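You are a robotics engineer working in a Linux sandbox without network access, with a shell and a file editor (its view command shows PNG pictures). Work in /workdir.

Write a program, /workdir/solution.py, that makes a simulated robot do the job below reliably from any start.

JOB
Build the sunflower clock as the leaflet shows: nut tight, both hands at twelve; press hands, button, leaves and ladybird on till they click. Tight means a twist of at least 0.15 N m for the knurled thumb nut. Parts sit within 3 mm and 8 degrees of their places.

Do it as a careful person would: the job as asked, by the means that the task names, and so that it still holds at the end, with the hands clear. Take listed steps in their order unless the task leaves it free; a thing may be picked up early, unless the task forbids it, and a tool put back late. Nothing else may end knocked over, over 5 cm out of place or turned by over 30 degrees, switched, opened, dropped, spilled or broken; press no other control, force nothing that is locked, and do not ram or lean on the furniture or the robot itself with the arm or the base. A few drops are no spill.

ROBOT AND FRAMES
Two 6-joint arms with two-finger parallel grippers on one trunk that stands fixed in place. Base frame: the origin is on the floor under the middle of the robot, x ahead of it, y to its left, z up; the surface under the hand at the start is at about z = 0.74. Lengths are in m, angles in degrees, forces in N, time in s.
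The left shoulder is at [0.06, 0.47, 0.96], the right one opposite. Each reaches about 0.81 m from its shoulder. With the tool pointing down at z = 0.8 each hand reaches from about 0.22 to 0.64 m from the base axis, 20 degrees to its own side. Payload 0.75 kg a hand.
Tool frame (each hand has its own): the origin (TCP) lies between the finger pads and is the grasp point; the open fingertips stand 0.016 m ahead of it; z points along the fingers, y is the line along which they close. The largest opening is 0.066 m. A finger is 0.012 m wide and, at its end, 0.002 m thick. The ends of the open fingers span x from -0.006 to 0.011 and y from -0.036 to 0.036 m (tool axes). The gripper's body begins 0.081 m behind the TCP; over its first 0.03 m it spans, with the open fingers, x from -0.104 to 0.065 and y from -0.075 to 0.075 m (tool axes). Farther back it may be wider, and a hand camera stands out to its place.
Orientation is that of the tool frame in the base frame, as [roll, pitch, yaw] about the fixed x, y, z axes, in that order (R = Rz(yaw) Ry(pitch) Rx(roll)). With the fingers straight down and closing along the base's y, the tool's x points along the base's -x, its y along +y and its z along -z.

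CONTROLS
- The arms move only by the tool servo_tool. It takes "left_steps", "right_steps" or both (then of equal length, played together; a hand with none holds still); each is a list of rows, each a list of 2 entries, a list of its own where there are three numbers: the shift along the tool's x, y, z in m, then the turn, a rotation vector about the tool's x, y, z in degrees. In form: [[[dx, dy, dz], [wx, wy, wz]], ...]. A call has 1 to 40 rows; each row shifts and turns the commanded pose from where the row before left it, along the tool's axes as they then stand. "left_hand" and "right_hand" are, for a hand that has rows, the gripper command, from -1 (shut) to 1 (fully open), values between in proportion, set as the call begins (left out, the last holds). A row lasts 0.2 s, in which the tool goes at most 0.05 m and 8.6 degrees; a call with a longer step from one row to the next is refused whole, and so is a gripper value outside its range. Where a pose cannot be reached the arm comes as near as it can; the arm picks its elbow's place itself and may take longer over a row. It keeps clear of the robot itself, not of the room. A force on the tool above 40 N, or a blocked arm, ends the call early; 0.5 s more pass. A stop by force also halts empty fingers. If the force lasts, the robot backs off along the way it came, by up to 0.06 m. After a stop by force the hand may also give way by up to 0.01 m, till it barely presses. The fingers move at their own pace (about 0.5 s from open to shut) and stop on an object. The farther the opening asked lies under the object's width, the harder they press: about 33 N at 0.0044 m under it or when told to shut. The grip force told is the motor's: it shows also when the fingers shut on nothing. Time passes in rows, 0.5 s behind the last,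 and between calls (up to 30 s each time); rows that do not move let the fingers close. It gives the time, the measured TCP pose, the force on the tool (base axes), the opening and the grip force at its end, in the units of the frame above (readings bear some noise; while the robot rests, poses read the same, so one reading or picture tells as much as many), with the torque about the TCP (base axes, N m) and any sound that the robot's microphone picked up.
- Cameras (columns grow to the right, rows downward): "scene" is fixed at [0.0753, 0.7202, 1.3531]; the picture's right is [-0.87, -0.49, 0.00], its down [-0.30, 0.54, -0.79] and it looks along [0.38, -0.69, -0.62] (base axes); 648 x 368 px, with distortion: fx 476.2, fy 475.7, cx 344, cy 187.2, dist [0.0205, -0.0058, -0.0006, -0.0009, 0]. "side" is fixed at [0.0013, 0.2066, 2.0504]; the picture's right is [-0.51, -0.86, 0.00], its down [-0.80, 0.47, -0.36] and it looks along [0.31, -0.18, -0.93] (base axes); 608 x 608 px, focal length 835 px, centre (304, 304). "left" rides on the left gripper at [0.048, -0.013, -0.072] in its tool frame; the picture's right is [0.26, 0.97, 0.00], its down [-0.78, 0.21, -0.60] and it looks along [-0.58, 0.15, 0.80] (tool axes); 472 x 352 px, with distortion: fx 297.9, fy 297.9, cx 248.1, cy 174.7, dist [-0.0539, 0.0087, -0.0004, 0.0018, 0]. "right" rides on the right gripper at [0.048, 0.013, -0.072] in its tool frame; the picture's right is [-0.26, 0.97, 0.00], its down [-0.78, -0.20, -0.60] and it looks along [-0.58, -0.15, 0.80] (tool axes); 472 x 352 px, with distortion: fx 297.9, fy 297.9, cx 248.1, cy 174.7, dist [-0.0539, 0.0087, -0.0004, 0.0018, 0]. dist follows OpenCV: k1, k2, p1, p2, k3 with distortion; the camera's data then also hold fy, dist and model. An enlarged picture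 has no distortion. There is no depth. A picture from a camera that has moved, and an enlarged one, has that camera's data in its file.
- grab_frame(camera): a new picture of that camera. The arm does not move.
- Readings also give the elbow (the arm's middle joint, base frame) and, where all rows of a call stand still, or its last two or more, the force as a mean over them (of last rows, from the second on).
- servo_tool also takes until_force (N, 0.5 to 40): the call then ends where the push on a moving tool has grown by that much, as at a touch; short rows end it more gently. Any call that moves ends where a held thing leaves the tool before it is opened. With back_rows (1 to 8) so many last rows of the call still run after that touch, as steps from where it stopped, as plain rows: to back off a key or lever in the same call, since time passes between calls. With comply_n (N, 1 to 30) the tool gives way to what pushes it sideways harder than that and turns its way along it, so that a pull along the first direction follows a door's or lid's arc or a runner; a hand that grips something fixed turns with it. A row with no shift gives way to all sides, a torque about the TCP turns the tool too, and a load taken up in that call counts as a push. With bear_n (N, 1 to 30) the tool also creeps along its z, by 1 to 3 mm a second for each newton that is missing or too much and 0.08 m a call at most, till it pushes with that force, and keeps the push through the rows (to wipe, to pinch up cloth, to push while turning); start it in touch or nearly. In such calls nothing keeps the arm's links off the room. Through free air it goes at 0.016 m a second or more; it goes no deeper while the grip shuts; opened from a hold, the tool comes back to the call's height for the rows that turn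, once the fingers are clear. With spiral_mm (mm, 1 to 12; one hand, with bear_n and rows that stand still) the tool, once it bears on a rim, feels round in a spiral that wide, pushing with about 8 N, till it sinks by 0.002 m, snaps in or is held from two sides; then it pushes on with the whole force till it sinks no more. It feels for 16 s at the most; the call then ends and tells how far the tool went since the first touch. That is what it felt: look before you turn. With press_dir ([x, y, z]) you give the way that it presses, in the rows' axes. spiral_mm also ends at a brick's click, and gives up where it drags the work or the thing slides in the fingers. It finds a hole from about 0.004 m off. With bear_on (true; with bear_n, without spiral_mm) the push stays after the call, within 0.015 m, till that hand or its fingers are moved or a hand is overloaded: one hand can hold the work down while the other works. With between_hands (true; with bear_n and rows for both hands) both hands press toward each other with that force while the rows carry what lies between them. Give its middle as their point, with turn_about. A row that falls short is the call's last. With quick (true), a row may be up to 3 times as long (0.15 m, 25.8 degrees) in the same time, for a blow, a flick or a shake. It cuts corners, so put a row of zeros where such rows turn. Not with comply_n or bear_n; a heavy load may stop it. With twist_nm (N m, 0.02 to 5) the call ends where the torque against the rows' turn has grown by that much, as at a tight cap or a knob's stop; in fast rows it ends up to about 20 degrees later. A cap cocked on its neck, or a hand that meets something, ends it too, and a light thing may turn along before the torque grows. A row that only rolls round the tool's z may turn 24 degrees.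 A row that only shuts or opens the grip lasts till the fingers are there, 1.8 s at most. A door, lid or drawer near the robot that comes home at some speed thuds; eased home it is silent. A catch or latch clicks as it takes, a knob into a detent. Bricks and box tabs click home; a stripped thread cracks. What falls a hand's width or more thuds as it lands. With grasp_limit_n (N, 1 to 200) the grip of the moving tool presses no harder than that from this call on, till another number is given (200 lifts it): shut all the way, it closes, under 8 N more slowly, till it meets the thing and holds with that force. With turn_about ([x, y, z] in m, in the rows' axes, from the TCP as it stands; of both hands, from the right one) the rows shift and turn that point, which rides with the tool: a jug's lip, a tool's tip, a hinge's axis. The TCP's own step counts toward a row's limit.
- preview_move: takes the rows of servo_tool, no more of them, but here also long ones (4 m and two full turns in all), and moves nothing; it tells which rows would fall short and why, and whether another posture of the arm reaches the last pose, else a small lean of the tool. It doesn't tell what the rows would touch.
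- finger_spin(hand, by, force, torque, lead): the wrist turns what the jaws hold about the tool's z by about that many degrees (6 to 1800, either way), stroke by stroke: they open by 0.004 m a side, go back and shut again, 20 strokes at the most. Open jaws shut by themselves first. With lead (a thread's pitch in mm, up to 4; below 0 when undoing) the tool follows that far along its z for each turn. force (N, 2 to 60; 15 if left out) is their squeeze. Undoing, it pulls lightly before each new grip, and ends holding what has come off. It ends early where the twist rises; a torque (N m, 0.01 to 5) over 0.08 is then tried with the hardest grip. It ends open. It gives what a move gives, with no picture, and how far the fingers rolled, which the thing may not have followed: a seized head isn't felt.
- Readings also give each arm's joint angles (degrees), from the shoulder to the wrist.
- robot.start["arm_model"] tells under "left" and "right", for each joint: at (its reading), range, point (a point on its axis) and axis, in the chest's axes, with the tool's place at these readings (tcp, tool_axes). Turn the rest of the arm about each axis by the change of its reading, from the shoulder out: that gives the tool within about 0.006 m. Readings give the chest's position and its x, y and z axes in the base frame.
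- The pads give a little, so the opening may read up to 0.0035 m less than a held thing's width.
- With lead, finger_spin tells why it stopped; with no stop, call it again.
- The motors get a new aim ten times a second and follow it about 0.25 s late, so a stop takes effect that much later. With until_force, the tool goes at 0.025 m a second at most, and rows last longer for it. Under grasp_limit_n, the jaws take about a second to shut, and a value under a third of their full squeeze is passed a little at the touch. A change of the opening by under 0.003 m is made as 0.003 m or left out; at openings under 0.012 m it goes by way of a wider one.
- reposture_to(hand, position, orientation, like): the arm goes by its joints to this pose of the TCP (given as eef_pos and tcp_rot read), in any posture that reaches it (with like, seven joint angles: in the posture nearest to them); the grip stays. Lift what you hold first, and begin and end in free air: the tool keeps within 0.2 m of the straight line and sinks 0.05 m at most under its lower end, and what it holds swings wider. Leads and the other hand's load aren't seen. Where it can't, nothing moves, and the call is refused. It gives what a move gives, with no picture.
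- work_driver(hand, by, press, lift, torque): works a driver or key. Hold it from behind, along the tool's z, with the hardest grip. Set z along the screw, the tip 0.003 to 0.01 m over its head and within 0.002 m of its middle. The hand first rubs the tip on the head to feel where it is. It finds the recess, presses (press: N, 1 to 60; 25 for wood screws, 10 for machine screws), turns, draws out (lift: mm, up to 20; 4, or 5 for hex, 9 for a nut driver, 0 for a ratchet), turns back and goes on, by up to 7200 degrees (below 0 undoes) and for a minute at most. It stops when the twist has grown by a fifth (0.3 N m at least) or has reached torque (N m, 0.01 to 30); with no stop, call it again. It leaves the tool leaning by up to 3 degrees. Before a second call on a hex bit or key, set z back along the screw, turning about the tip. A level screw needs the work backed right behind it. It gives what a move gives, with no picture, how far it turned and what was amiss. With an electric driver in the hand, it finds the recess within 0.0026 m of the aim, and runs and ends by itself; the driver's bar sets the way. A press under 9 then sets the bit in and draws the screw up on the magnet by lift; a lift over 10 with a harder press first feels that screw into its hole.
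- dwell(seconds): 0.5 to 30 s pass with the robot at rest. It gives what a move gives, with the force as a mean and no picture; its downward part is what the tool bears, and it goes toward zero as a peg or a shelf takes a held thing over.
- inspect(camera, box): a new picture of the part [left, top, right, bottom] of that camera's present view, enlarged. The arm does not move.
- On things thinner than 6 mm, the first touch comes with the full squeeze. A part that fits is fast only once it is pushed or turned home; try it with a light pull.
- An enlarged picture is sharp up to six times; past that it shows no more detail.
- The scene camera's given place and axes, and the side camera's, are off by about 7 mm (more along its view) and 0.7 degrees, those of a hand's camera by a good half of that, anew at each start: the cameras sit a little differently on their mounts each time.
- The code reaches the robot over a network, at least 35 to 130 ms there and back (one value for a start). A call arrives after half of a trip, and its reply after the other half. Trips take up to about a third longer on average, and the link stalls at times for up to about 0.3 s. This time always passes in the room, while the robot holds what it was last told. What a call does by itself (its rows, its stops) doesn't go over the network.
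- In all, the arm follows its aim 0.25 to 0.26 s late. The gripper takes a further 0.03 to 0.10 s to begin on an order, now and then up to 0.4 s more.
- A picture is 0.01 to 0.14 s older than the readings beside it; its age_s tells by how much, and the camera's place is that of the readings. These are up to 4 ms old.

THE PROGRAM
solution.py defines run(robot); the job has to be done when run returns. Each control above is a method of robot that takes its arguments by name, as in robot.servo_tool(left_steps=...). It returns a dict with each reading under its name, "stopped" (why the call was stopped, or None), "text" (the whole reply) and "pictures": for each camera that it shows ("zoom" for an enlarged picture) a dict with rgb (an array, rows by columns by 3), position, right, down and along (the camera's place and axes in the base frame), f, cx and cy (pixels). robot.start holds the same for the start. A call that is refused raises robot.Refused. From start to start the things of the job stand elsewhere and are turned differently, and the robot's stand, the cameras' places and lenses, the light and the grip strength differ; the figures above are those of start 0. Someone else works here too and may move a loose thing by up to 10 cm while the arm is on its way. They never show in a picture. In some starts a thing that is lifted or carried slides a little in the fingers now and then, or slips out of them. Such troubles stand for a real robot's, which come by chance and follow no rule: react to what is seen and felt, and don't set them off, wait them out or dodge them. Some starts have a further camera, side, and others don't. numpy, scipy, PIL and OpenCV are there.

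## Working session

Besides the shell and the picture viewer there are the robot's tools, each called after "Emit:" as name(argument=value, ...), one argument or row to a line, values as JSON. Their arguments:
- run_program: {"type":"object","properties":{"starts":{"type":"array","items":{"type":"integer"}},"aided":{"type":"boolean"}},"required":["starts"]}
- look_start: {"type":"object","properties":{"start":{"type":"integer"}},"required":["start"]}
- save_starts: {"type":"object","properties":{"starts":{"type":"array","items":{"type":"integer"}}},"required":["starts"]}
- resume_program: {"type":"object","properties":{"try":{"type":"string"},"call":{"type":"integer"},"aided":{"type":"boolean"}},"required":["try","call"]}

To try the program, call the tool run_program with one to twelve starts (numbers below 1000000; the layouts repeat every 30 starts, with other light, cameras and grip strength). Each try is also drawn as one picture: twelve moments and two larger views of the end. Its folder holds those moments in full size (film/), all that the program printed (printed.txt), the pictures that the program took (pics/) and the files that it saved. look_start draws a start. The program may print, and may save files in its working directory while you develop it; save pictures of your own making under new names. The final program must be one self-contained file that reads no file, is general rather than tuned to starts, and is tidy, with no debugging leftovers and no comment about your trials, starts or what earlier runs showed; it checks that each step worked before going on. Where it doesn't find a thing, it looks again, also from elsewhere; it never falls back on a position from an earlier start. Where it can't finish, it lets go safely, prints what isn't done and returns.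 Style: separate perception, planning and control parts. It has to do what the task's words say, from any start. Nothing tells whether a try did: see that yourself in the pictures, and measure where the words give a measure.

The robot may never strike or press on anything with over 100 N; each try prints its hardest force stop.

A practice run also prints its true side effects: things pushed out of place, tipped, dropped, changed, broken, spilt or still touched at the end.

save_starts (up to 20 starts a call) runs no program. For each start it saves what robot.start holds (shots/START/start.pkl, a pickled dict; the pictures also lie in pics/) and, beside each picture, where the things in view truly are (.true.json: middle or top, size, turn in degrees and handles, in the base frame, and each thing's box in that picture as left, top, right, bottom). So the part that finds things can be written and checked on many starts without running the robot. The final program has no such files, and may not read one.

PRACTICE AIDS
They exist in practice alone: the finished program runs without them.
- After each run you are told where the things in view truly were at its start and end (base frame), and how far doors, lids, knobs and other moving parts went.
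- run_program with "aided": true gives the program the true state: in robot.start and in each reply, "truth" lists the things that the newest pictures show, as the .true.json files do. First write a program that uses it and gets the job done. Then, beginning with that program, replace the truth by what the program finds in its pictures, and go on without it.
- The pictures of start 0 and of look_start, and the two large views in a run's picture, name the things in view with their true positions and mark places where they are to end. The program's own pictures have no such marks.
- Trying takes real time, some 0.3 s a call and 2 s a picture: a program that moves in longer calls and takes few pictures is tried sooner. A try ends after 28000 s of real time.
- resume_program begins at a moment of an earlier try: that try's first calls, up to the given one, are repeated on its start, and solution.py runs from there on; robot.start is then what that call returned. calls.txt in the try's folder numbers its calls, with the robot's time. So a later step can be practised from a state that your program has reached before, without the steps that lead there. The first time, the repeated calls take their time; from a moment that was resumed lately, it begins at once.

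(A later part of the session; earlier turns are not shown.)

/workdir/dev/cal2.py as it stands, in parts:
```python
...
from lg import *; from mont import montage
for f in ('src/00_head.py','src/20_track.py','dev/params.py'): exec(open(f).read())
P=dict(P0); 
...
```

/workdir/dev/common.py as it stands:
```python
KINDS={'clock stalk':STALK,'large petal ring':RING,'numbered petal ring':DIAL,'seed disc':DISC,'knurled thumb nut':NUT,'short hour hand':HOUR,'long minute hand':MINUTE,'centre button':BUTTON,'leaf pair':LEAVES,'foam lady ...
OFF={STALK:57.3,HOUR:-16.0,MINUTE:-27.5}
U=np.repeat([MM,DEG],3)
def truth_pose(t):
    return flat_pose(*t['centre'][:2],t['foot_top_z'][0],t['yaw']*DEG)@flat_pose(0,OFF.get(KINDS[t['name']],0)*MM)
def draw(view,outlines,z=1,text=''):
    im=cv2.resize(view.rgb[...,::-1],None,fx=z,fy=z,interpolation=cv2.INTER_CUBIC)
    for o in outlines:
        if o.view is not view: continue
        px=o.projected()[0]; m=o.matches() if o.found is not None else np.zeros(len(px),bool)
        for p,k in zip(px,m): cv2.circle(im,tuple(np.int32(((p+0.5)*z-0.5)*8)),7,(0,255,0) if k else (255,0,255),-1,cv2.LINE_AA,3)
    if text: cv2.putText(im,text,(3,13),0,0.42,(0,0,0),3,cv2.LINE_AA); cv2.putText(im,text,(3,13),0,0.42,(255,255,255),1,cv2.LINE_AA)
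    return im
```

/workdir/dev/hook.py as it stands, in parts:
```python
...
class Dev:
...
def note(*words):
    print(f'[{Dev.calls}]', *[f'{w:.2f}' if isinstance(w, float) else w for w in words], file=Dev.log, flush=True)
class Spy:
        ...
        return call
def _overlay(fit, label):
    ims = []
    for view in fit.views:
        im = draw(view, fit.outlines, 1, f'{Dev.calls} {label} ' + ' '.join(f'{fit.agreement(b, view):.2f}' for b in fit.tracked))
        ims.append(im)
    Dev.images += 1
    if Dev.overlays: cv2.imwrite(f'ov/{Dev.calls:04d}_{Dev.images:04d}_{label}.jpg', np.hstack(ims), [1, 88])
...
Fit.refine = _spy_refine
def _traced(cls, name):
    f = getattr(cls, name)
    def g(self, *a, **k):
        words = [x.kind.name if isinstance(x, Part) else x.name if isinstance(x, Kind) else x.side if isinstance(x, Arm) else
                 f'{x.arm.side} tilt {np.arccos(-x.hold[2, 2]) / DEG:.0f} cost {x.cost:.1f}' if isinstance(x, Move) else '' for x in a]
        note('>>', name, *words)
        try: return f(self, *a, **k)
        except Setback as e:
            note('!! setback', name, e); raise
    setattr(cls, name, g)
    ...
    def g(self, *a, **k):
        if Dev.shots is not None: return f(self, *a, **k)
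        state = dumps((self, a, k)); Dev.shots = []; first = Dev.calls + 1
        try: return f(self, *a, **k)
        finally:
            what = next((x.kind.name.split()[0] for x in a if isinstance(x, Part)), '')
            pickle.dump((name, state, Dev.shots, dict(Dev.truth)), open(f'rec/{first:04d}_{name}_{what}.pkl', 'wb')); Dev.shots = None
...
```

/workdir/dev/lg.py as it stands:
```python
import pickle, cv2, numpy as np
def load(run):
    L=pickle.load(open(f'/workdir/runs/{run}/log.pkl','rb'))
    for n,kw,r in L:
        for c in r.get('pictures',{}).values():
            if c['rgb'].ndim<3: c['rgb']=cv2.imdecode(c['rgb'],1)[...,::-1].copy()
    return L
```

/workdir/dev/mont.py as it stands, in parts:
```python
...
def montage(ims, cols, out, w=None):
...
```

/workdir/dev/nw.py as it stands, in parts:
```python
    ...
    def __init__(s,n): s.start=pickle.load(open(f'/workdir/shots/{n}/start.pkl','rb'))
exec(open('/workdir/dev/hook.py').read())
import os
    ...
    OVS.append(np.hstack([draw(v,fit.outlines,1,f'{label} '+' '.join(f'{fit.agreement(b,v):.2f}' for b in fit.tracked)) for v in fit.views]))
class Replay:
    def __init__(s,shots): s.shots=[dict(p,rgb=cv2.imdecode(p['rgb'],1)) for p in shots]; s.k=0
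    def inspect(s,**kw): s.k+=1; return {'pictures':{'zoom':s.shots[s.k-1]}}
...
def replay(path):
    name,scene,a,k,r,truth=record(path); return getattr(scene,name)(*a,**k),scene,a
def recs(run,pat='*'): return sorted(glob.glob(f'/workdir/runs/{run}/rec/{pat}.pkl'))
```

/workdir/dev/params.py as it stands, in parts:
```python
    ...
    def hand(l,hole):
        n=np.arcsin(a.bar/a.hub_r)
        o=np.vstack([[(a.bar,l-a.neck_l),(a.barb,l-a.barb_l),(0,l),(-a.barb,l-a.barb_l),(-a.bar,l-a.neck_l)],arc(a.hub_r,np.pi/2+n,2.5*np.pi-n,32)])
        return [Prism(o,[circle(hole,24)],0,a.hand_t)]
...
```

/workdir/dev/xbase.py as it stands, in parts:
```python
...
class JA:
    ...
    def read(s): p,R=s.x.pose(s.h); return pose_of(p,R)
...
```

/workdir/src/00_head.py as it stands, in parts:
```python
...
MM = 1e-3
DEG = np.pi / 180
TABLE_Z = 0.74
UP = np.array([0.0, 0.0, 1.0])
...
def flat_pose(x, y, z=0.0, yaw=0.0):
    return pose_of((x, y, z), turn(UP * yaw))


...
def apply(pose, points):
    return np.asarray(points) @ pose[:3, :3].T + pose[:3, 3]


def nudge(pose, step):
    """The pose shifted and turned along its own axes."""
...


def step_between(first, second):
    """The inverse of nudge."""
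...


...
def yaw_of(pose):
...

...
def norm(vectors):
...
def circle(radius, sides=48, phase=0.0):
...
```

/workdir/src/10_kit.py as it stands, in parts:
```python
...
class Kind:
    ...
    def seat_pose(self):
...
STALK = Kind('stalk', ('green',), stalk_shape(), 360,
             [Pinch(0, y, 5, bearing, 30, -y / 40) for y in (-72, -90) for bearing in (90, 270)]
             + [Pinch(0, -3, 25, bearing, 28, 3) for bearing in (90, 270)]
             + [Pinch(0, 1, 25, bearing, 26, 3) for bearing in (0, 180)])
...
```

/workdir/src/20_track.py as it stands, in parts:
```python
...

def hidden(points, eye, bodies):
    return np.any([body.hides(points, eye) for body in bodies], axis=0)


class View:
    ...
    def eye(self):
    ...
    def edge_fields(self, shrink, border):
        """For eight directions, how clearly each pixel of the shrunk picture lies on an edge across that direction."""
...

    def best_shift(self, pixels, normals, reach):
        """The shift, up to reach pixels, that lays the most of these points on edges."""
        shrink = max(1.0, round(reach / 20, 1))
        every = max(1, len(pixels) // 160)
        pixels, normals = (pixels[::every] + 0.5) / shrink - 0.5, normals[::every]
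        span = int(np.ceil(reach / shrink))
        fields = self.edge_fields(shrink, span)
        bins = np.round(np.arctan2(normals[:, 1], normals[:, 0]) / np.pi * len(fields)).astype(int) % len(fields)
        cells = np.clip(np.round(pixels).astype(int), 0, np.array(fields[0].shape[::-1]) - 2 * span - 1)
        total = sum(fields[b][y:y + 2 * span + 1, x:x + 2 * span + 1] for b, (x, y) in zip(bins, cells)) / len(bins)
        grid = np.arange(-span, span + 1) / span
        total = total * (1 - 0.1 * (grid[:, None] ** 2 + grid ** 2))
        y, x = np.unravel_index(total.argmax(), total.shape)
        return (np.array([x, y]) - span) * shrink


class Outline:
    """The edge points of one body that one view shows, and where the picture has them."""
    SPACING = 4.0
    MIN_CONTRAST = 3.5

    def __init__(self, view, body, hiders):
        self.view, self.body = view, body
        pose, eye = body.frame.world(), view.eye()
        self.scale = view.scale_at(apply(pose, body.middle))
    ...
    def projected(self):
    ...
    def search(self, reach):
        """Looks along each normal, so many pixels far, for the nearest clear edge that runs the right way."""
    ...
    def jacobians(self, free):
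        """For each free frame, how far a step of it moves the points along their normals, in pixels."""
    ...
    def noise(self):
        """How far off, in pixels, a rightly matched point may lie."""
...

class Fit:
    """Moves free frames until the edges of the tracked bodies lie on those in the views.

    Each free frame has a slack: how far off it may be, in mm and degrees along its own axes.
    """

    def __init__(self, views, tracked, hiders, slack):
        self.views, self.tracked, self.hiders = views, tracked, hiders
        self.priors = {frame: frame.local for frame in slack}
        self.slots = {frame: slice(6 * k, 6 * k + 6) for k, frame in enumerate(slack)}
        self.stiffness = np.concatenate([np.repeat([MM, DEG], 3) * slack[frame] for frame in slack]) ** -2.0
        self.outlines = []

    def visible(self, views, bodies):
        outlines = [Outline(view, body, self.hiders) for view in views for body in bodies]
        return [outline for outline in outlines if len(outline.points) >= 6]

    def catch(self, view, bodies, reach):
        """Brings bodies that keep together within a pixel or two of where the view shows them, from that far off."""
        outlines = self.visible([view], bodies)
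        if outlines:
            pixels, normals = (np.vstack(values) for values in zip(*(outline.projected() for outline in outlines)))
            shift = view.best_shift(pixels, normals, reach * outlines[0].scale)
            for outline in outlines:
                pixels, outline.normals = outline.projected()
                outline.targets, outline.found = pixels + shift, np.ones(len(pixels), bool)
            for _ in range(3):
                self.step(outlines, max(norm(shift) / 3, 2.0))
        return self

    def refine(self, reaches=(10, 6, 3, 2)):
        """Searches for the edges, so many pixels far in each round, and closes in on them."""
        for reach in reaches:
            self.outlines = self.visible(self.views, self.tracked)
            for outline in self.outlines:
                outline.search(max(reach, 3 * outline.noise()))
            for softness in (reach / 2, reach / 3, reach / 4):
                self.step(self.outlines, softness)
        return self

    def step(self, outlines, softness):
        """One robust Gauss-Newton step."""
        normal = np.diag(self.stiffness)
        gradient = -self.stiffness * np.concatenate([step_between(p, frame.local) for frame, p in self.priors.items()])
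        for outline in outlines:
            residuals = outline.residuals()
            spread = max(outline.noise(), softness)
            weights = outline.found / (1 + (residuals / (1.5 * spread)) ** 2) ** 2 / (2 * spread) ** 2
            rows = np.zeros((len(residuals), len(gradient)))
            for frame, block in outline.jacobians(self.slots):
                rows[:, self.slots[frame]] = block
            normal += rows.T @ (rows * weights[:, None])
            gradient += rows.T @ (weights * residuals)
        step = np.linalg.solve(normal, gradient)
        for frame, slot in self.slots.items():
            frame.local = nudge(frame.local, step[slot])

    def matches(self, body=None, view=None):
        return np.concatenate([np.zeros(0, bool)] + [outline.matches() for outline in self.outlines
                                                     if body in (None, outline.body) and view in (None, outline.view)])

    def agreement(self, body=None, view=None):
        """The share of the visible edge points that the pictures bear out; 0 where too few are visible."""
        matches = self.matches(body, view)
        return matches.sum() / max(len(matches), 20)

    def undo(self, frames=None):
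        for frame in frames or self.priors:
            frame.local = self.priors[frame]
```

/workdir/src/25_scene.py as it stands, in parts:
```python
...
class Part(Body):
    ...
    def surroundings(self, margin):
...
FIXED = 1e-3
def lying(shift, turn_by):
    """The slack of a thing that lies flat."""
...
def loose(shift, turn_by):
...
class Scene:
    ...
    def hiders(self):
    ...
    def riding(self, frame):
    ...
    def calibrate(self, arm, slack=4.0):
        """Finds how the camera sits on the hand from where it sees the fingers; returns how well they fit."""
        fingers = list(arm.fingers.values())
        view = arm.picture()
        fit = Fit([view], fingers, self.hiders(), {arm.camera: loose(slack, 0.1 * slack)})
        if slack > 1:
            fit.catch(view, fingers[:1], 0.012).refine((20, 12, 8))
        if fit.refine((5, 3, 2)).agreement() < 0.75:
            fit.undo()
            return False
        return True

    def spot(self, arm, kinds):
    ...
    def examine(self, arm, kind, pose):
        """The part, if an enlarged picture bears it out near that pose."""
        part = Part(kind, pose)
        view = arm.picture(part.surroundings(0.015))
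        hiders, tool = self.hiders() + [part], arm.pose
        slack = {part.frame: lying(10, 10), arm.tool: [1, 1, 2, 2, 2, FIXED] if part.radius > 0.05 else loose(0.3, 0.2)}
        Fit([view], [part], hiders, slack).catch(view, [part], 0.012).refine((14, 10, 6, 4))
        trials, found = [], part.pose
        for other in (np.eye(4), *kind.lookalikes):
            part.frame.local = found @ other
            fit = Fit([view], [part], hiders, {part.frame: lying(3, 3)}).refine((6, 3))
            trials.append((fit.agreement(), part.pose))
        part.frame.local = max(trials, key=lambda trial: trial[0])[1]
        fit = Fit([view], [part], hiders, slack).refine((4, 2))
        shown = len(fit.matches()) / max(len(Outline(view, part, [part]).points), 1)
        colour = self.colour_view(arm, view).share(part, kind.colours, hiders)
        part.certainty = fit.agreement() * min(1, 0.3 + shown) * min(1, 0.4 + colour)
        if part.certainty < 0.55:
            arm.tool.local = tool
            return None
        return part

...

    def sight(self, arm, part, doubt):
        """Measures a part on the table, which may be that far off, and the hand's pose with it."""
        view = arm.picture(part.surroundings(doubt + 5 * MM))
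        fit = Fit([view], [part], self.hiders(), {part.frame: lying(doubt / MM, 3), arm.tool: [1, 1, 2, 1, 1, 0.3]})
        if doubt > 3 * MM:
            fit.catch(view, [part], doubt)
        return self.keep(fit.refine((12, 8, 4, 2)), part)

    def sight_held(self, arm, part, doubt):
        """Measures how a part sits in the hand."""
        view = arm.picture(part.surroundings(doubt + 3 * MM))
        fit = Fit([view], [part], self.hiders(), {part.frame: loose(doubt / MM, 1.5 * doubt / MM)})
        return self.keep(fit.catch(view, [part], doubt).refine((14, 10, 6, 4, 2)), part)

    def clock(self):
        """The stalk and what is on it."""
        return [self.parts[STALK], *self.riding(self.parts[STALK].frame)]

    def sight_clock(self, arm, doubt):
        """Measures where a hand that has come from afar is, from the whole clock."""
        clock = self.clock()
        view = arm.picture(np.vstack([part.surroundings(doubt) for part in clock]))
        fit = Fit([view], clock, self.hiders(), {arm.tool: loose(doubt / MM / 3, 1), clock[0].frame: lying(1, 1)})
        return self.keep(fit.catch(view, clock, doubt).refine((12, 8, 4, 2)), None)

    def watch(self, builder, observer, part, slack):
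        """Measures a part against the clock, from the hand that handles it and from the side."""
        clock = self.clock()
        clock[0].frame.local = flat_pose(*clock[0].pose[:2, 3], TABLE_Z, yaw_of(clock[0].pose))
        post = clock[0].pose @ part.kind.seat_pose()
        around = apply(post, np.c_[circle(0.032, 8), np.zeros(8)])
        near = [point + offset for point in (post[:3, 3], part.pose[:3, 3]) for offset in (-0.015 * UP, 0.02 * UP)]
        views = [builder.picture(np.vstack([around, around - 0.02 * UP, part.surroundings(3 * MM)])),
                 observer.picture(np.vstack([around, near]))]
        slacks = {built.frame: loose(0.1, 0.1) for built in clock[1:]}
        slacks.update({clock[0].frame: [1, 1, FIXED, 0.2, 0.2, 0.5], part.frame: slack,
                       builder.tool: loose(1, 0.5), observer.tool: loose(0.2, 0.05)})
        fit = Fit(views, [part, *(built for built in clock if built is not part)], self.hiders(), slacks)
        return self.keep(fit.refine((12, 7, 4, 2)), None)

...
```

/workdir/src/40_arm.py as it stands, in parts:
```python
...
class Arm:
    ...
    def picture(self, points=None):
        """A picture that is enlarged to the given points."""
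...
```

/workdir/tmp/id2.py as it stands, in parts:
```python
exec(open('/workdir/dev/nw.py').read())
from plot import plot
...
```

View /workdir/tmp/a.png

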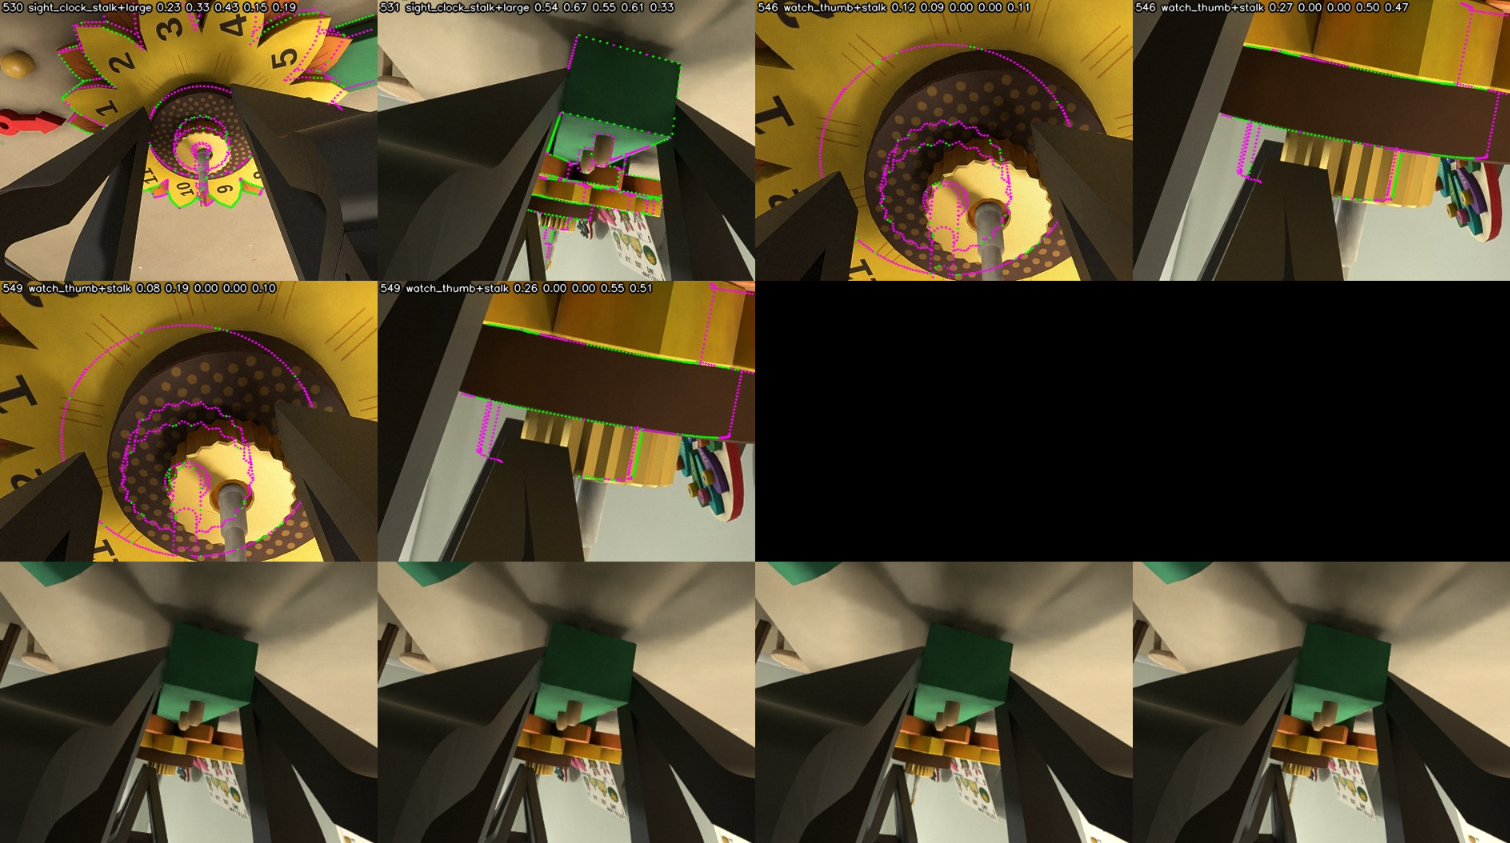

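```bash
cd /workdir; python3 - <<'E'
s=open('src/20_track.py').read()
a=s.index('    def best_shift'); b=s.index('class Outline')
s=s[:a]+'''    def best_place(self, pixels, normals, reach, zoom, spin):
        """The points as they lie best on edges, when shifted by up to reach pixels, zoomed and spun by up to that much."""
        shrink = max(1.5, round(reach / 18, 1))
        span = int(np.ceil(reach / shrink))
        fields = self.edge_fields(shrink, 2 * span)
        every = max(1, len(pixels) // 120)
        angles = np.arctan2(normals[::every, 1], normals[::every, 0])
        bins = np.round(angles / np.pi * len(fields)).astype(int) % len(fields)
        middle = pixels.mean(0)
        spokes = (pixels - middle) @ [1, 1j]
        pitch = 2.5 * shrink / np.abs(spokes).max()
        grid = np.arange(-span, span + 1) / span
        nearness = 1 - 0.1 * (grid[:, None] ** 2 + grid ** 2)
        trials = []
        for a, b in itertools.product(*(np.linspace(-1, 1, 2 * n + 1) if n else [0] for n in
                                        (min(round(zoom / pitch), 5), min(round(spin / pitch), 5)))):
            moved = spokes * np.exp(a * zoom + 1j * b * spin)
            moved = middle + np.c_[moved.real, moved.imag]
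            cells = np.round((moved[::every] + 0.5) / shrink - 0.5).astype(int) + span
            cells = np.clip(cells, 0, np.array(fields[0].shape[::-1]) - 2 * span - 1)
            total = nearness * sum(fields[k][y:y + 2 * span + 1, x:x + 2 * span + 1] for k, (x, y) in zip(bins, cells))
            y, x = np.unravel_index(total.argmax(), total.shape)
            trials.append((total.max() * (1 - 0.05 * (a * a + b * b)), moved + (np.array([x, y]) - span) * shrink))
        return max(trials, key=lambda trial: trial[0])[1]


'''+s[b:]
a=s.index('class Fit:')
s=s[:a]+'''class Fit:
    """Moves free frames until the edges of the tracked bodies lie on those in the views.

    The bodies come in groups that keep together. Each free frame has a slack: how far off it may be, in mm and
    degrees along its own axes.
    """
    GOOD = 0.66

    def __init__(self, views, groups, hiders, slack):
        self.views, self.groups, self.hiders = views, groups, hiders
        self.priors = {frame: frame.local for frame in slack}
        self.slots = {frame: slice(6 * k, 6 * k + 6) for k, frame in enumerate(slack)}
        self.stiffness = np.concatenate([np.repeat([MM, DEG], 3) * slack[frame] for frame in slack]) ** -2.0
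        self.outlines = []

    def visible(self, views, bodies):
        outlines = [Outline(view, body, self.hiders) for view in views for body in bodies]
        return [outline for outline in outlines if len(outline.points) >= 6]

    def catch(self, reach, spin=4 * DEG):
        """Brings each group within a few pixels of where the views show it, from that far off."""
        caught, farthest = [], 0
        for view, group in itertools.product(self.views, self.groups):
            outlines = self.visible([view], group)
            if sum(len(outline.points) for outline in outlines) < 20:
                continue
            pixels, normals = (np.vstack(values) for values in zip(*(outline.projected() for outline in outlines)))
            reach_pixels = reach * outlines[0].scale
            targets = view.best_place(pixels, normals, reach_pixels, reach_pixels / view.focal, spin)
            farthest = max(farthest, norm(targets - pixels).max())
            for outline in outlines:
                count = len(outline.points)
                outline.normals, outline.found = outline.projected()[1], np.ones(count, bool)
                outline.targets, targets = targets[:count], targets[count:]
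            caught += outlines
        for softness in np.geomspace(farthest + 3, 3, 5):
            self.step(caught, softness)
        return self

    def refine(self, reaches=(10, 6, 3, 2)):
        """Searches for the edges, so many pixels far in each round, and closes in on them."""
        for reach in reaches:
            self.outlines = self.visible(self.views, sum(self.groups, []))
            for outline in self.outlines:
                outline.search(max(reach, 3 * outline.noise()))
            for softness in (reach / 2, reach / 3, reach / 4):
                self.step(self.outlines, softness)
        return self

    def solve(self, reach, spin=4 * DEG, starts=()):
        """Tries from where things are expected, then from other starts, till every view bears every group out.

        A start gives other poses to some frames. The best try stays.
        """
        tries = []
        for start, far in [({}, 0), ({}, reach), *((start, reach / 2) for start in starts), ({}, 2 * reach)]:
            self.place({**self.priors, **start})
            if far:
                self.catch(far, spin)
            self.refine((9, 6, 3, 2))
            shares = [matches.mean() for view, group in itertools.product(self.views, self.groups)
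                      if len(matches := self.matches(group, view)) >= 20]
            merit = np.mean([self.agreement(group) for group in self.groups]) + sum(shares) / max(len(shares), 1)
            tries.append((merit - 0.04 * bool(tries), {frame: frame.local for frame in self.priors}, self.outlines))
            if shares and min(shares) >= self.GOOD:
                break
        _, poses, self.outlines = max(tries, key=lambda attempt: attempt[0])
        self.place(poses)
        return self

    def step(self, outlines, softness):
        """One robust Gauss-Newton step."""
        normal = np.diag(self.stiffness)
        gradient = -self.stiffness * np.concatenate([step_between(p, frame.local) for frame, p in self.priors.items()])
        for outline in outlines:
            residuals = outline.residuals()
            spread = max(outline.noise(), softness)
            weights = outline.found / (1 + (residuals / (1.5 * spread)) ** 2) ** 2 / (2 * min(spread, 3)) ** 2
            rows = np.zeros((len(residuals), len(gradient)))
            for frame, block in outline.jacobians(self.slots):
                rows[:, self.slots[frame]] = block
            normal += rows.T @ (rows * weights[:, None])
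            gradient += rows.T @ (weights * residuals)
        step = np.linalg.solve(normal, gradient)
        for frame, slot in self.slots.items():
            frame.local = nudge(frame.local, step[slot])

    def matches(self, bodies=None, view=None):
        return np.concatenate([np.zeros(0, bool)] + [
            outline.matches() for outline in self.outlines
            if (bodies is None or outline.body in bodies) and view in (None, outline.view)])

    def agreement(self, bodies=None, view=None):
        """The share of the visible edge points that the pictures bear out; 0 where too few are visible."""
        matches = self.matches(bodies, view)
        return matches.sum() / max(len(matches), 20)

    def keep(self, least=0.5):
        """Whether the pictures bear out every group; if not, the frames go back to where they were."""
        kept = all(self.agreement(group) >= least for group in self.groups)
        if not kept:
            self.place(self.priors)
        return kept

    @staticmethod
    def place(poses):
        for frame, pose in poses.items():
            frame.local = pose
'''
open('src/20_track.py','w').write(s)

s=open('src/25_scene.py').read()
s=s.replace('''        fit = Fit([view], fingers, self.hiders(), {arm.camera: loose(slack, 0.1 * slack)})
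        if slack > 1:
            fit.catch(view, fingers[:1], 0.012).refine((20, 12, 8))
        if fit.refine((5, 3, 2)).agreement() < 0.75:
            fit.undo()
            return False
        return True
''','''        fit = Fit([view], [fingers], self.hiders(), {arm.camera: loose(slack, 0.1 * slack)})
        if slack > 1:
            fit.catch(0.012, 0).refine((20, 12, 8))
        return fit.refine((5, 3, 2)).keep(0.75)
''')
s=s.replace("Fit([view], [part], hiders, slack).catch(view, [part], 0.012)","Fit([view], [[part]], hiders, slack).catch(0.012)")
s=s.replace("Fit([view], [part], hiders,","Fit([view], [[part]], hiders,")
a=s.index('    def sight(self')
s=s[:a]+'''    def sight(self, arm, part, doubt):
        """Measures a part on the table, which may be that far off, and the hand's pose with it."""
        view = arm.picture(part.surroundings(doubt + 5 * MM))
        far = doubt / (10 * MM)
        slack = {part.frame: lying(doubt / MM, 3), arm.tool: [1, 1, 1 + 3 * far, 0.5 + far, 0.5 + far, 0.3]}
        return Fit([view], [[part]], self.hiders(), slack).solve(doubt, 8 * DEG).keep()

    def sight_held(self, arm, part, doubt):
        """Measures how a part sits in the hand."""
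        view = arm.picture(part.surroundings(doubt + 3 * MM))
        slack = {part.frame: loose(doubt / MM, 1.5 * doubt / MM)}
        return Fit([view], [[part]], self.hiders(), slack).solve(doubt).keep()

    def clock(self):
        """The stalk and what is on it."""
        return [self.parts[STALK], *self.riding(self.parts[STALK].frame)]

    def sight_clock(self, arm, doubt):
        """Measures where a hand that has come from afar is, from the whole clock."""
        clock = self.clock()
        view = arm.picture(np.vstack([part.surroundings(doubt) for part in clock]))
        slack = {arm.tool: loose(doubt / MM / 3, 1), clock[0].frame: lying(1, 1)}
        return Fit([view], [clock], self.hiders(), slack).solve(doubt).keep()

    def watch(self, builder, observer, part, slack):
        """Measures a part against the clock, from the hand that handles it and from the side."""
        clock = self.clock()
        clock[0].frame.local = flat_pose(*clock[0].pose[:2, 3], TABLE_Z, yaw_of(clock[0].pose))
        post = clock[0].pose @ part.kind.seat_pose()
        around = apply(post, np.c_[circle(0.032, 8), np.zeros(8)])
        near = [point + offset for point in (post[:3, 3], part.pose[:3, 3]) for offset in (-0.015 * UP, 0.02 * UP)]
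        views = [builder.picture(np.vstack([around, around - 0.02 * UP, part.surroundings(3 * MM)])),
                 observer.picture(np.vstack([around, near]))]
        slacks = {built.frame: loose(0.1, 0.1) for built in clock[1:]}
        slacks.update({clock[0].frame: [1, 1, FIXED, 0.2, 0.2, 0.5], part.frame: slack,
                       builder.tool: loose(1, 0.5), observer.tool: loose(0.5, 0.1)})
        groups = [[part], [built for built in clock if built is not part]]
        return Fit(views, groups, self.hiders(), slacks).solve(5 * MM).keep(0.45)
'''
open('src/25_scene.py','w').write(s)

s=open('dev/hook.py').read()
a=s.index('def _overlay'); b=s.index('def _traced')
s=s[:a]+'''def _picture(fit, label):
    return np.hstack([draw(v, fit.outlines, 1, f'{Dev.calls} {label} ' + ' '.join(f'{fit.agreement(g, v):.2f}' for g in fit.groups)) for v in fit.views])
def _overlay(fit, label):
    Dev.images += 1
    if Dev.overlays: cv2.imwrite(f'ov/{Dev.calls:04d}_{Dev.images:04d}_{label}.jpg', _picture(fit, label), [1, 88])
_keep = Fit.keep
def _spy_keep(self, *a, **k):
    names = '+'.join(g[0].kind.name.split()[0] if hasattr(g[0], 'kind') else 'f' for g in self.groups)
    label = sys._getframe(1).f_code.co_name + '_' + names
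    _overlay(self, label); shares = ' '.join(f'{self.agreement(g, v):.2f}' for v in self.views for g in self.groups)
    kept = _keep(self, *a, **k)
    note('  ~' if kept else '  ? FAILED', label, shares, 'tries', getattr(self, 'rounds', 0))
    return kept
Fit.keep = _spy_keep
_refine = Fit.refine
def _spy_refine(self, *a):
    self.rounds = getattr(self, 'rounds', 0) + 1
    return _refine(self, *a)
Fit.refine = _spy_refine
'''+s[b:]
open('dev/hook.py','w').write(s)
s=open('dev/nw.py').read()
a=s.index('def _overlay'); b=s.index('class Replay')
s=s[:a]+'def _overlay(fit,label): OVS.append(_picture(fit,label))\n'+s[b:]
open('dev/nw.py','w').write(s)
E
cat > tmp/r1.py <<'E'
exec(open('/workdir/dev/nw.py').read())
import time
run=None; out=[]
for a in sys.argv[1:]:
    if '_' in a: run=a; continue
    lo,hi=(map(int,a.split('-')) if '-' in a else (int(a),int(a)))
    for f in recs(run):
        n=int(os.path.basename(f)[:4])
        if lo<=n<=hi:
            Dev.calls=n; t=time.time(); r,scene,args=replay(f); print('      t',round(time.time()-t,2))
ims=[im[:,k:k+472] for im in OVS for k in range(0,im.shape[1],472)]
montage(ims,4 if len(ims)>3 else len(ims),'/workdir/tmp/a.png',400)
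E
python3 tmp/r1.py 021_start3 530-531 545 019_start3 502 514 016_start3 367 015_start3 364 | paste - -
```

```text
[530]   ~ sight_clock_stalk 0.58 tries 3	      t 0.87
[531]   ~ sight_clock_stalk 0.61 tries 3	      t 0.88
[545]   ? FAILED watch_thumb+stalk 0.19 0.31 0.43 0.47 tries 3	      t 1.73
[502]   ~ watch_thumb+stalk 0.71 0.80 0.48 0.77 tries 3	      t 1.78
[514]   ~ watch_thumb+stalk 0.68 0.76 0.53 0.76 tries 3	      t 1.77
[367]   ~ watch_thumb+stalk 0.70 0.78 0.61 0.81 tries 3	      t 1.81
[364]   ~ watch_thumb+stalk 0.74 0.81 0.58 0.83 tries 3	      t 1.75
```

View /workdir/tmp/a.png

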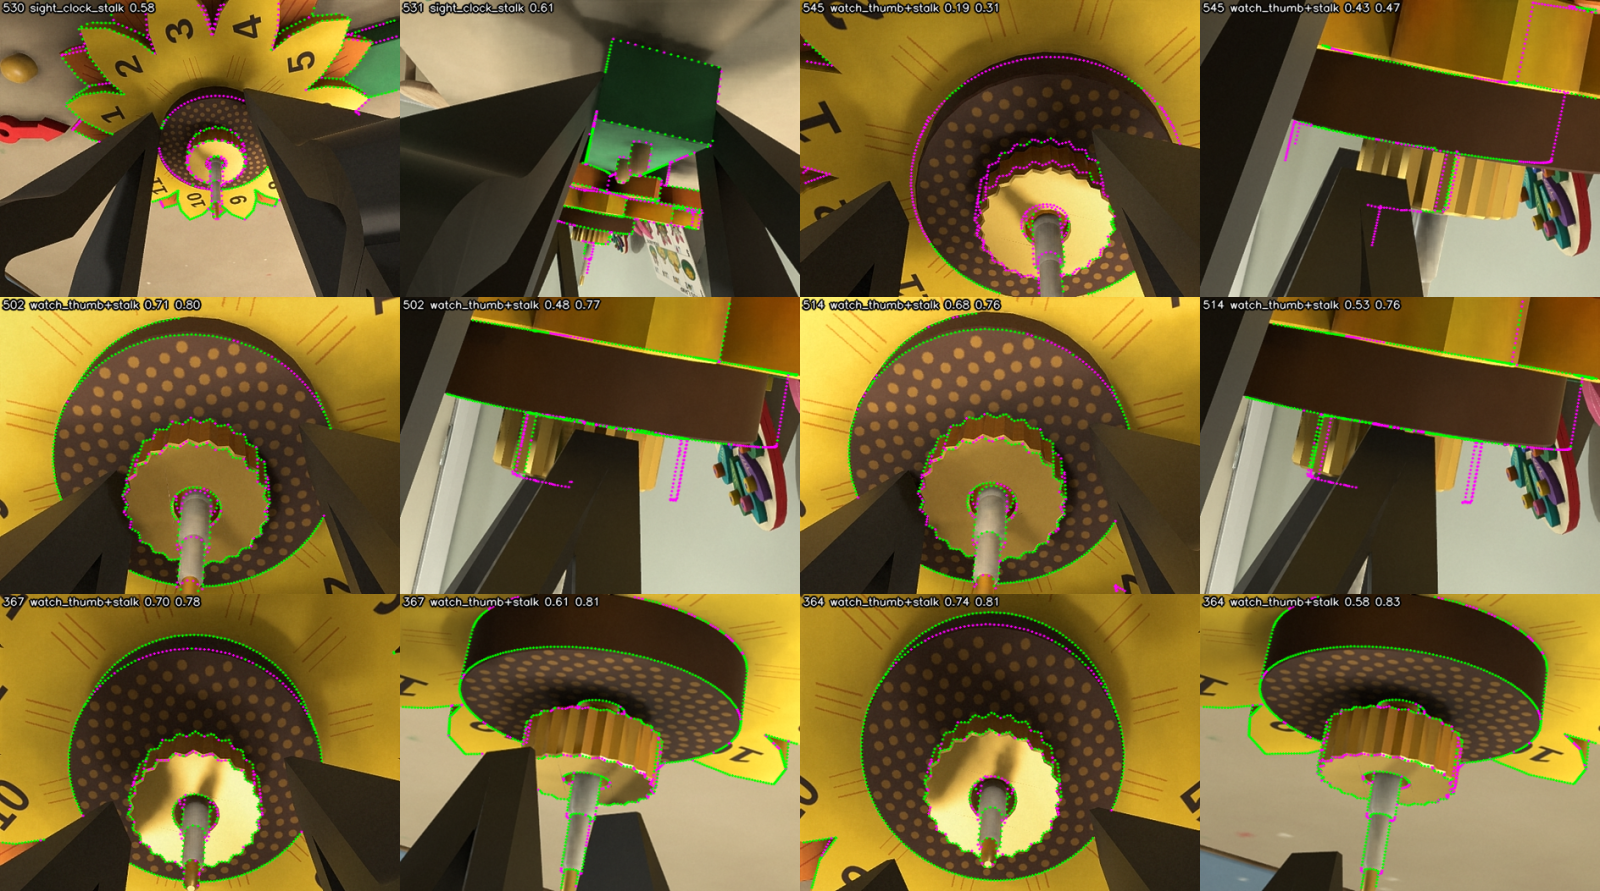

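```bash
cd /workdir; python3 - <<'E'
s=open('src/20_track.py').read()
s=s.replace('''def hidden(points, eye, bodies):''','''def balance(normals):
    """Weights, summing to one, under which edges of a rare direction count as much as those of a common one."""
    weights = (normals @ np.linalg.inv(normals.T @ normals + 15 * np.eye(2)) * normals).sum(1)
    return weights / max(weights.sum(), 1e-9)


def hidden(points, eye, bodies):''')
s=s.replace('''        angles = np.arctan2(normals[::every, 1], normals[::every, 0])
''','''        angles, weights = np.arctan2(normals[::every, 1], normals[::every, 0]), balance(normals)[::every]
''')
s=s.replace('''            total = nearness * sum(fields[k][y:y + 2 * span + 1, x:x + 2 * span + 1] for k, (x, y) in zip(bins, cells))
''','''            windows = np.array([fields[k][y:y + 2 * span + 1, x:x + 2 * span + 1] for k, (x, y) in zip(bins, cells)])
            total = nearness * np.tensordot(np.float32(weights), windows, 1)
''')
a=s.index('        tries = []\n        for start, far'); b=s.index('    def step(self')
s=s[:a]+'''        tries = []
        plan = [({}, 0, 0.7), *((start, 0, 0.7) for start in starts), ({}, reach, 0.55), ({}, 2 * reach, 0)]
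        for start, far, enough in plan:
            self.place({**self.priors, **start})
            if far:
                self.catch(far, spin)
            self.refine((9, 6, 3, 2))
            shares = self.shares() or [0]
            poses = {frame: frame.local for frame in self.priors}
            tries.append((np.mean(shares) - 0.02 * bool(tries), min(shares), poses, self.outlines))
            _, worst, poses, outlines = max(tries, key=lambda attempt: attempt[0])
            if worst >= enough:
                break
        self.place(poses)
        self.outlines = outlines
        return self

'''+s[b:]
a=s.index('    def matches(self, bodies'); b=s.index('    def keep(')
s=s[:a]+'''    def support(self, group, view):
        """The share of the group's edge points that the view bears out, and their number."""
        outlines = [outline for outline in self.outlines if outline.body in group and outline.view is view]
        if not outlines:
            return 0.0, 0
        matches = np.concatenate([outline.matches() for outline in outlines])
        return matches @ balance(np.vstack([outline.normals for outline in outlines])), len(matches)

    def shares(self):
        supports = [self.support(group, view) for view, group in itertools.product(self.views, self.groups)]
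        return [share for share, count in supports if count >= 30]

    def agreement(self, group):
        """How well the views bear the group out; little where they hardly show it."""
        shares, counts = np.array([self.support(group, view) for view in self.views]).T
        weights = np.minimum(counts, 100)
        return shares @ weights / max(weights.sum(), 20)

'''+s[b:]
s=s.replace("    GOOD = 0.66\n\n","\n")
open('src/20_track.py','w').write(s)
s=open('src/25_scene.py').read()
s=s.replace("trials.append((fit.agreement(), part.pose))","trials.append((fit.agreement([part]), part.pose))")
s=s.replace("shown = len(fit.matches()) / max(","shown = fit.support([part], view)[1] / max(").replace("part.certainty = fit.agreement() *","part.certainty = fit.agreement([part]) *")
open('src/25_scene.py','w').write(s)
s=open('dev/hook.py').read()
s=s.replace("{fit.agreement(g, v):.2f}","{fit.support(g, v)[0]:.2f}").replace("{self.agreement(g, v):.2f}","{self.support(g, v)[0]:.2f}")
open('dev/hook.py','w').write(s)
E
python3 tmp/r1.py 021_start3 530-531 545 019_start3 502 514 016_start3 367 015_start3 364 | paste - -;  python3 tmp/r1.py 015_start3 100-362 | paste - - | awk '{print $1,$3,$4,$5,$6,$7,$8,$9,$10,$11}' | paste - - - | cut -c1-200; python3 tmp/r1.py 019_start3 502 514 >/dev/null
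```

```text
[530]   ~ sight_clock_stalk 0.58 tries 2	      t 0.52
[531]   ~ sight_clock_stalk 0.60 tries 2	      t 0.51
[545]   ? FAILED watch_thumb+stalk 0.20 0.21 0.48 0.55 tries 3	      t 1.52
[502]   ~ watch_thumb+stalk 0.73 0.75 0.56 0.62 tries 2	      t 1.02
[514]   ~ watch_thumb+stalk 0.68 0.75 0.48 0.56 tries 3	      t 1.52
[367]   ~ watch_thumb+stalk 0.70 0.78 0.60 0.81 tries 2	      t 0.95
[364]   ~ watch_thumb+stalk 0.75 0.80 0.57 0.83 tries 2	      t 0.92
[100] sight_large 0.89 tries 1 t 0.05   	[102] sight_held_large 0.87 tries 1 t 0.05   	[104] sight_held_large 0.87 tries 1 t 0.07   
[105] sight_clock_stalk 0.89 tries 1 t 0.06   	[108] sight_clock_stalk 0.86 tries 1 t 0.07   	[109] watch_large+stalk 0.84 0.87 0.91 0.85 tries 1 t 0.23
[112] watch_large+stalk 0.86 0.89 0.90 0.84 tries 1 t 0.24	[115] watch_large+stalk 0.86 0.88 0.92 0.84 tries 1 t 0.23	[118] watch_large+stalk 0.86 0.83 0.92 0.83 tries 1 t 0.23
[121] watch_large+stalk 0.88 0.75 0.82 0.59 tries 2 t 0.53	[124] watch_large+stalk 0.88 0.75 0.75 0.61 tries 2 t 0.52	[127] watch_large+stalk 0.88 0.76 0.78 0.80 tries 1 t 0.22
[130] FAILED watch_large+stalk 0.22 0.52 0.18 0.44 tries 3 t	[133] FAILED watch_large+stalk 0.23 0.59 0.18 0.34 tries 3 t	[137] watch_large+stalk 0.93 0.67 0.79 0.59 tries 2 t 0.55
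[142] sight_numbered 0.94 tries 1 t 0.03   	[144] sight_numbered 0.94 tries 1 t 0.03   	[146] sight_numbered 0.93 tries 1 t 0.03   
[148] sight_numbered 0.93 tries 1 t 0.03   	[150] sight_numbered 0.93 tries 1 t 0.03   	[152] sight_numbered 0.94 tries 1 t 0.03   
[154] sight_numbered 0.83 tries 1 t 0.03   	[156] sight_held_numbered 0.86 tries 1 t 0.03   	[158] sight_held_numbered 0.88 tries 1 t 0.05   
[159] sight_clock_stalk 0.90 tries 1 t 0.1   	[162] sight_clock_stalk 0.88 tries 1 t 0.11   	[163] watch_numbered+stalk 0.84 0.92 0.80 0.87 tries 1 t 0.29
[166] watch_numbered+stalk 0.80 0.94 0.83 0.85 tries 1 t 0.31	[169] watch_numbered+stalk 0.83 0.92 0.85 0.86 tries 1 t 0.31	[172] watch_numbered+stalk 0.79 0.91 0.84 0.86 tries 1 t 0.31
[175] watch_numbered+stalk 0.78 0.83 0.76 0.54 tries 3 t 1.24	[178] watch_numbered+stalk 0.80 0.81 0.79 0.45 tries 3 t 1.26	[181] watch_numbered+stalk 0.83 0.85 0.84 0.57 tries 2 t 0.78
[184] watch_numbered+stalk 0.82 0.86 0.85 0.52 tries 3 t 1.23	[187] watch_numbered+stalk 0.81 0.85 0.86 0.55 tries 3 t 1.24	[190] watch_numbered+stalk 0.31 0.54 0.64 0.40 tries 3 t 1.25
[193] FAILED watch_numbered+stalk 0.19 0.76 0.13 0.34 tries 3 t	[197] watch_numbered+stalk 0.90 0.78 0.74 0.53 tries 3 t 1.25	[202] sight_seed 0.96 tries 2 t 0.05   
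[204] sight_seed 0.92 tries 1 t 0.03   	[206] sight_seed 0.79 tries 1 t 0.03   	[208] sight_seed 0.82 tries 1 t 0.03   
[210] sight_seed 0.81 tries 1 t 0.03   	[212] sight_seed 0.81 tries 1 t 0.03   	[214] sight_seed 0.84 tries 1 t 0.03   
[216] sight_seed 0.83 tries 1 t 0.03   	[218] sight_held_seed 0.75 tries 1 t 0.03   	[220] sight_held_seed 0.81 tries 1 t 0.03   
[224] sight_seed 0.95 tries 1 t 0.02   	[227] sight_seed 0.89 tries 2 t 0.06   	[229] sight_seed 0.92 tries 1 t 0.02   
[231] sight_seed 0.92 tries 1 t 0.03   	[233] sight_seed 0.86 tries 1 t 0.03   	[235] sight_seed 0.80 tries 1 t 0.03   
[237] sight_held_seed 0.75 tries 1 t 0.03   	[239] sight_held_seed 0.67 tries 2 t 0.1   	[240] sight_clock_stalk 0.76 tries 1 t 0.1   
[243] sight_clock_stalk 0.89 tries 1 t 0.18   	[244] watch_seed+stalk 0.68 0.86 0.58 0.88 tries 2 t 0.75	[247] watch_seed+stalk 0.71 0.88 0.58 0.88 tries 2 t 0.77
[250] watch_seed+stalk 0.69 0.90 0.55 0.88 tries 2 t 0.79	[253] watch_seed+stalk 0.70 0.92 0.55 0.86 tries 3 t 1.27	[256] watch_seed+stalk 0.69 0.91 0.57 0.86 tries 2 t 0.82
[259] watch_seed+stalk 0.74 0.86 0.63 0.85 tries 2 t 0.83	[262] watch_seed+stalk 0.75 0.86 0.62 0.76 tries 2 t 0.84	[265] watch_seed+stalk 0.75 0.87 0.63 0.70 tries 2 t 0.84
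[268] watch_seed+stalk 0.75 0.84 0.71 0.66 tries 2 t 0.85	[271] watch_seed+stalk 0.82 0.86 0.72 0.69 tries 2 t 0.86	[274] watch_seed+stalk 0.83 0.87 0.63 0.72 tries 2 t 0.85
[277] watch_seed+stalk 0.80 0.79 0.65 0.74 tries 2 t 0.88	[280] watch_seed+stalk 0.80 0.78 0.64 0.78 tries 2 t 0.87	[284] watch_seed+stalk 0.77 0.80 0.85 0.84 tries 2 t 0.85
[289] sight_thumb 0.80 tries 2 t 0.05   	[291] sight_thumb 0.71 tries 1 t 0.03   	[293] sight_thumb 0.73 tries 1 t 0.03   
[295] sight_thumb 0.75 tries 1 t 0.03   	[297] sight_thumb 0.75 tries 1 t 0.03   	[299] sight_thumb 0.74 tries 1 t 0.03   
[301] sight_thumb 0.74 tries 1 t 0.03   	[303] sight_thumb 0.67 tries 2 t 0.07   	[305] sight_held_thumb 0.67 tries 2 t 0.07   
[307] sight_held_thumb 0.67 tries 2 t 0.12   	[308] sight_clock_stalk 0.81 tries 2 t 0.31   	[311] sight_clock_stalk 0.84 tries 1 t 0.16   
[312] watch_thumb+stalk 0.73 0.78 0.73 0.84 tries 1 t 0.33	[315] watch_thumb+stalk 0.68 0.81 0.73 0.80 tries 2 t 0.84	[318] watch_thumb+stalk 0.65 0.80 0.72 0.79 tries 2 t 0.86
[321] watch_thumb+stalk 0.67 0.81 0.73 0.81 tries 2 t 0.85	[324] watch_thumb+stalk 0.67 0.81 0.66 0.81 tries 2 t 0.84	[327] watch_thumb+stalk 0.67 0.80 0.63 0.79 tries 2 t 0.86
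[330] watch_thumb+stalk 0.67 0.77 0.65 0.77 tries 2 t 0.87	[333] watch_thumb+stalk 0.68 0.77 0.63 0.84 tries 2 t 0.88	[336] watch_thumb+stalk 0.72 0.77 0.64 0.84 tries 2 t 0.88
[339] watch_thumb+stalk 0.72 0.78 0.66 0.85 tries 2 t 0.87	[342] watch_thumb+stalk 0.70 0.80 0.65 0.83 tries 2 t 0.87	[345] watch_thumb+stalk 0.67 0.79 0.65 0.84 tries 2 t 0.86
[348] watch_thumb+stalk 0.74 0.78 0.65 0.84 tries 2 t 0.9	[351] watch_thumb+stalk 0.66 0.77 0.54 0.85 tries 3 t 1.36	[354] watch_thumb+stalk 0.64 0.79 0.61 0.85 tries 2 t 0.88
[357] watch_thumb+stalk 0.73 0.75 0.65 0.85 tries 2 t 0.88	[360] watch_thumb+stalk 0.75 0.81 0.55 0.86 tries 2 t 0.9	
```

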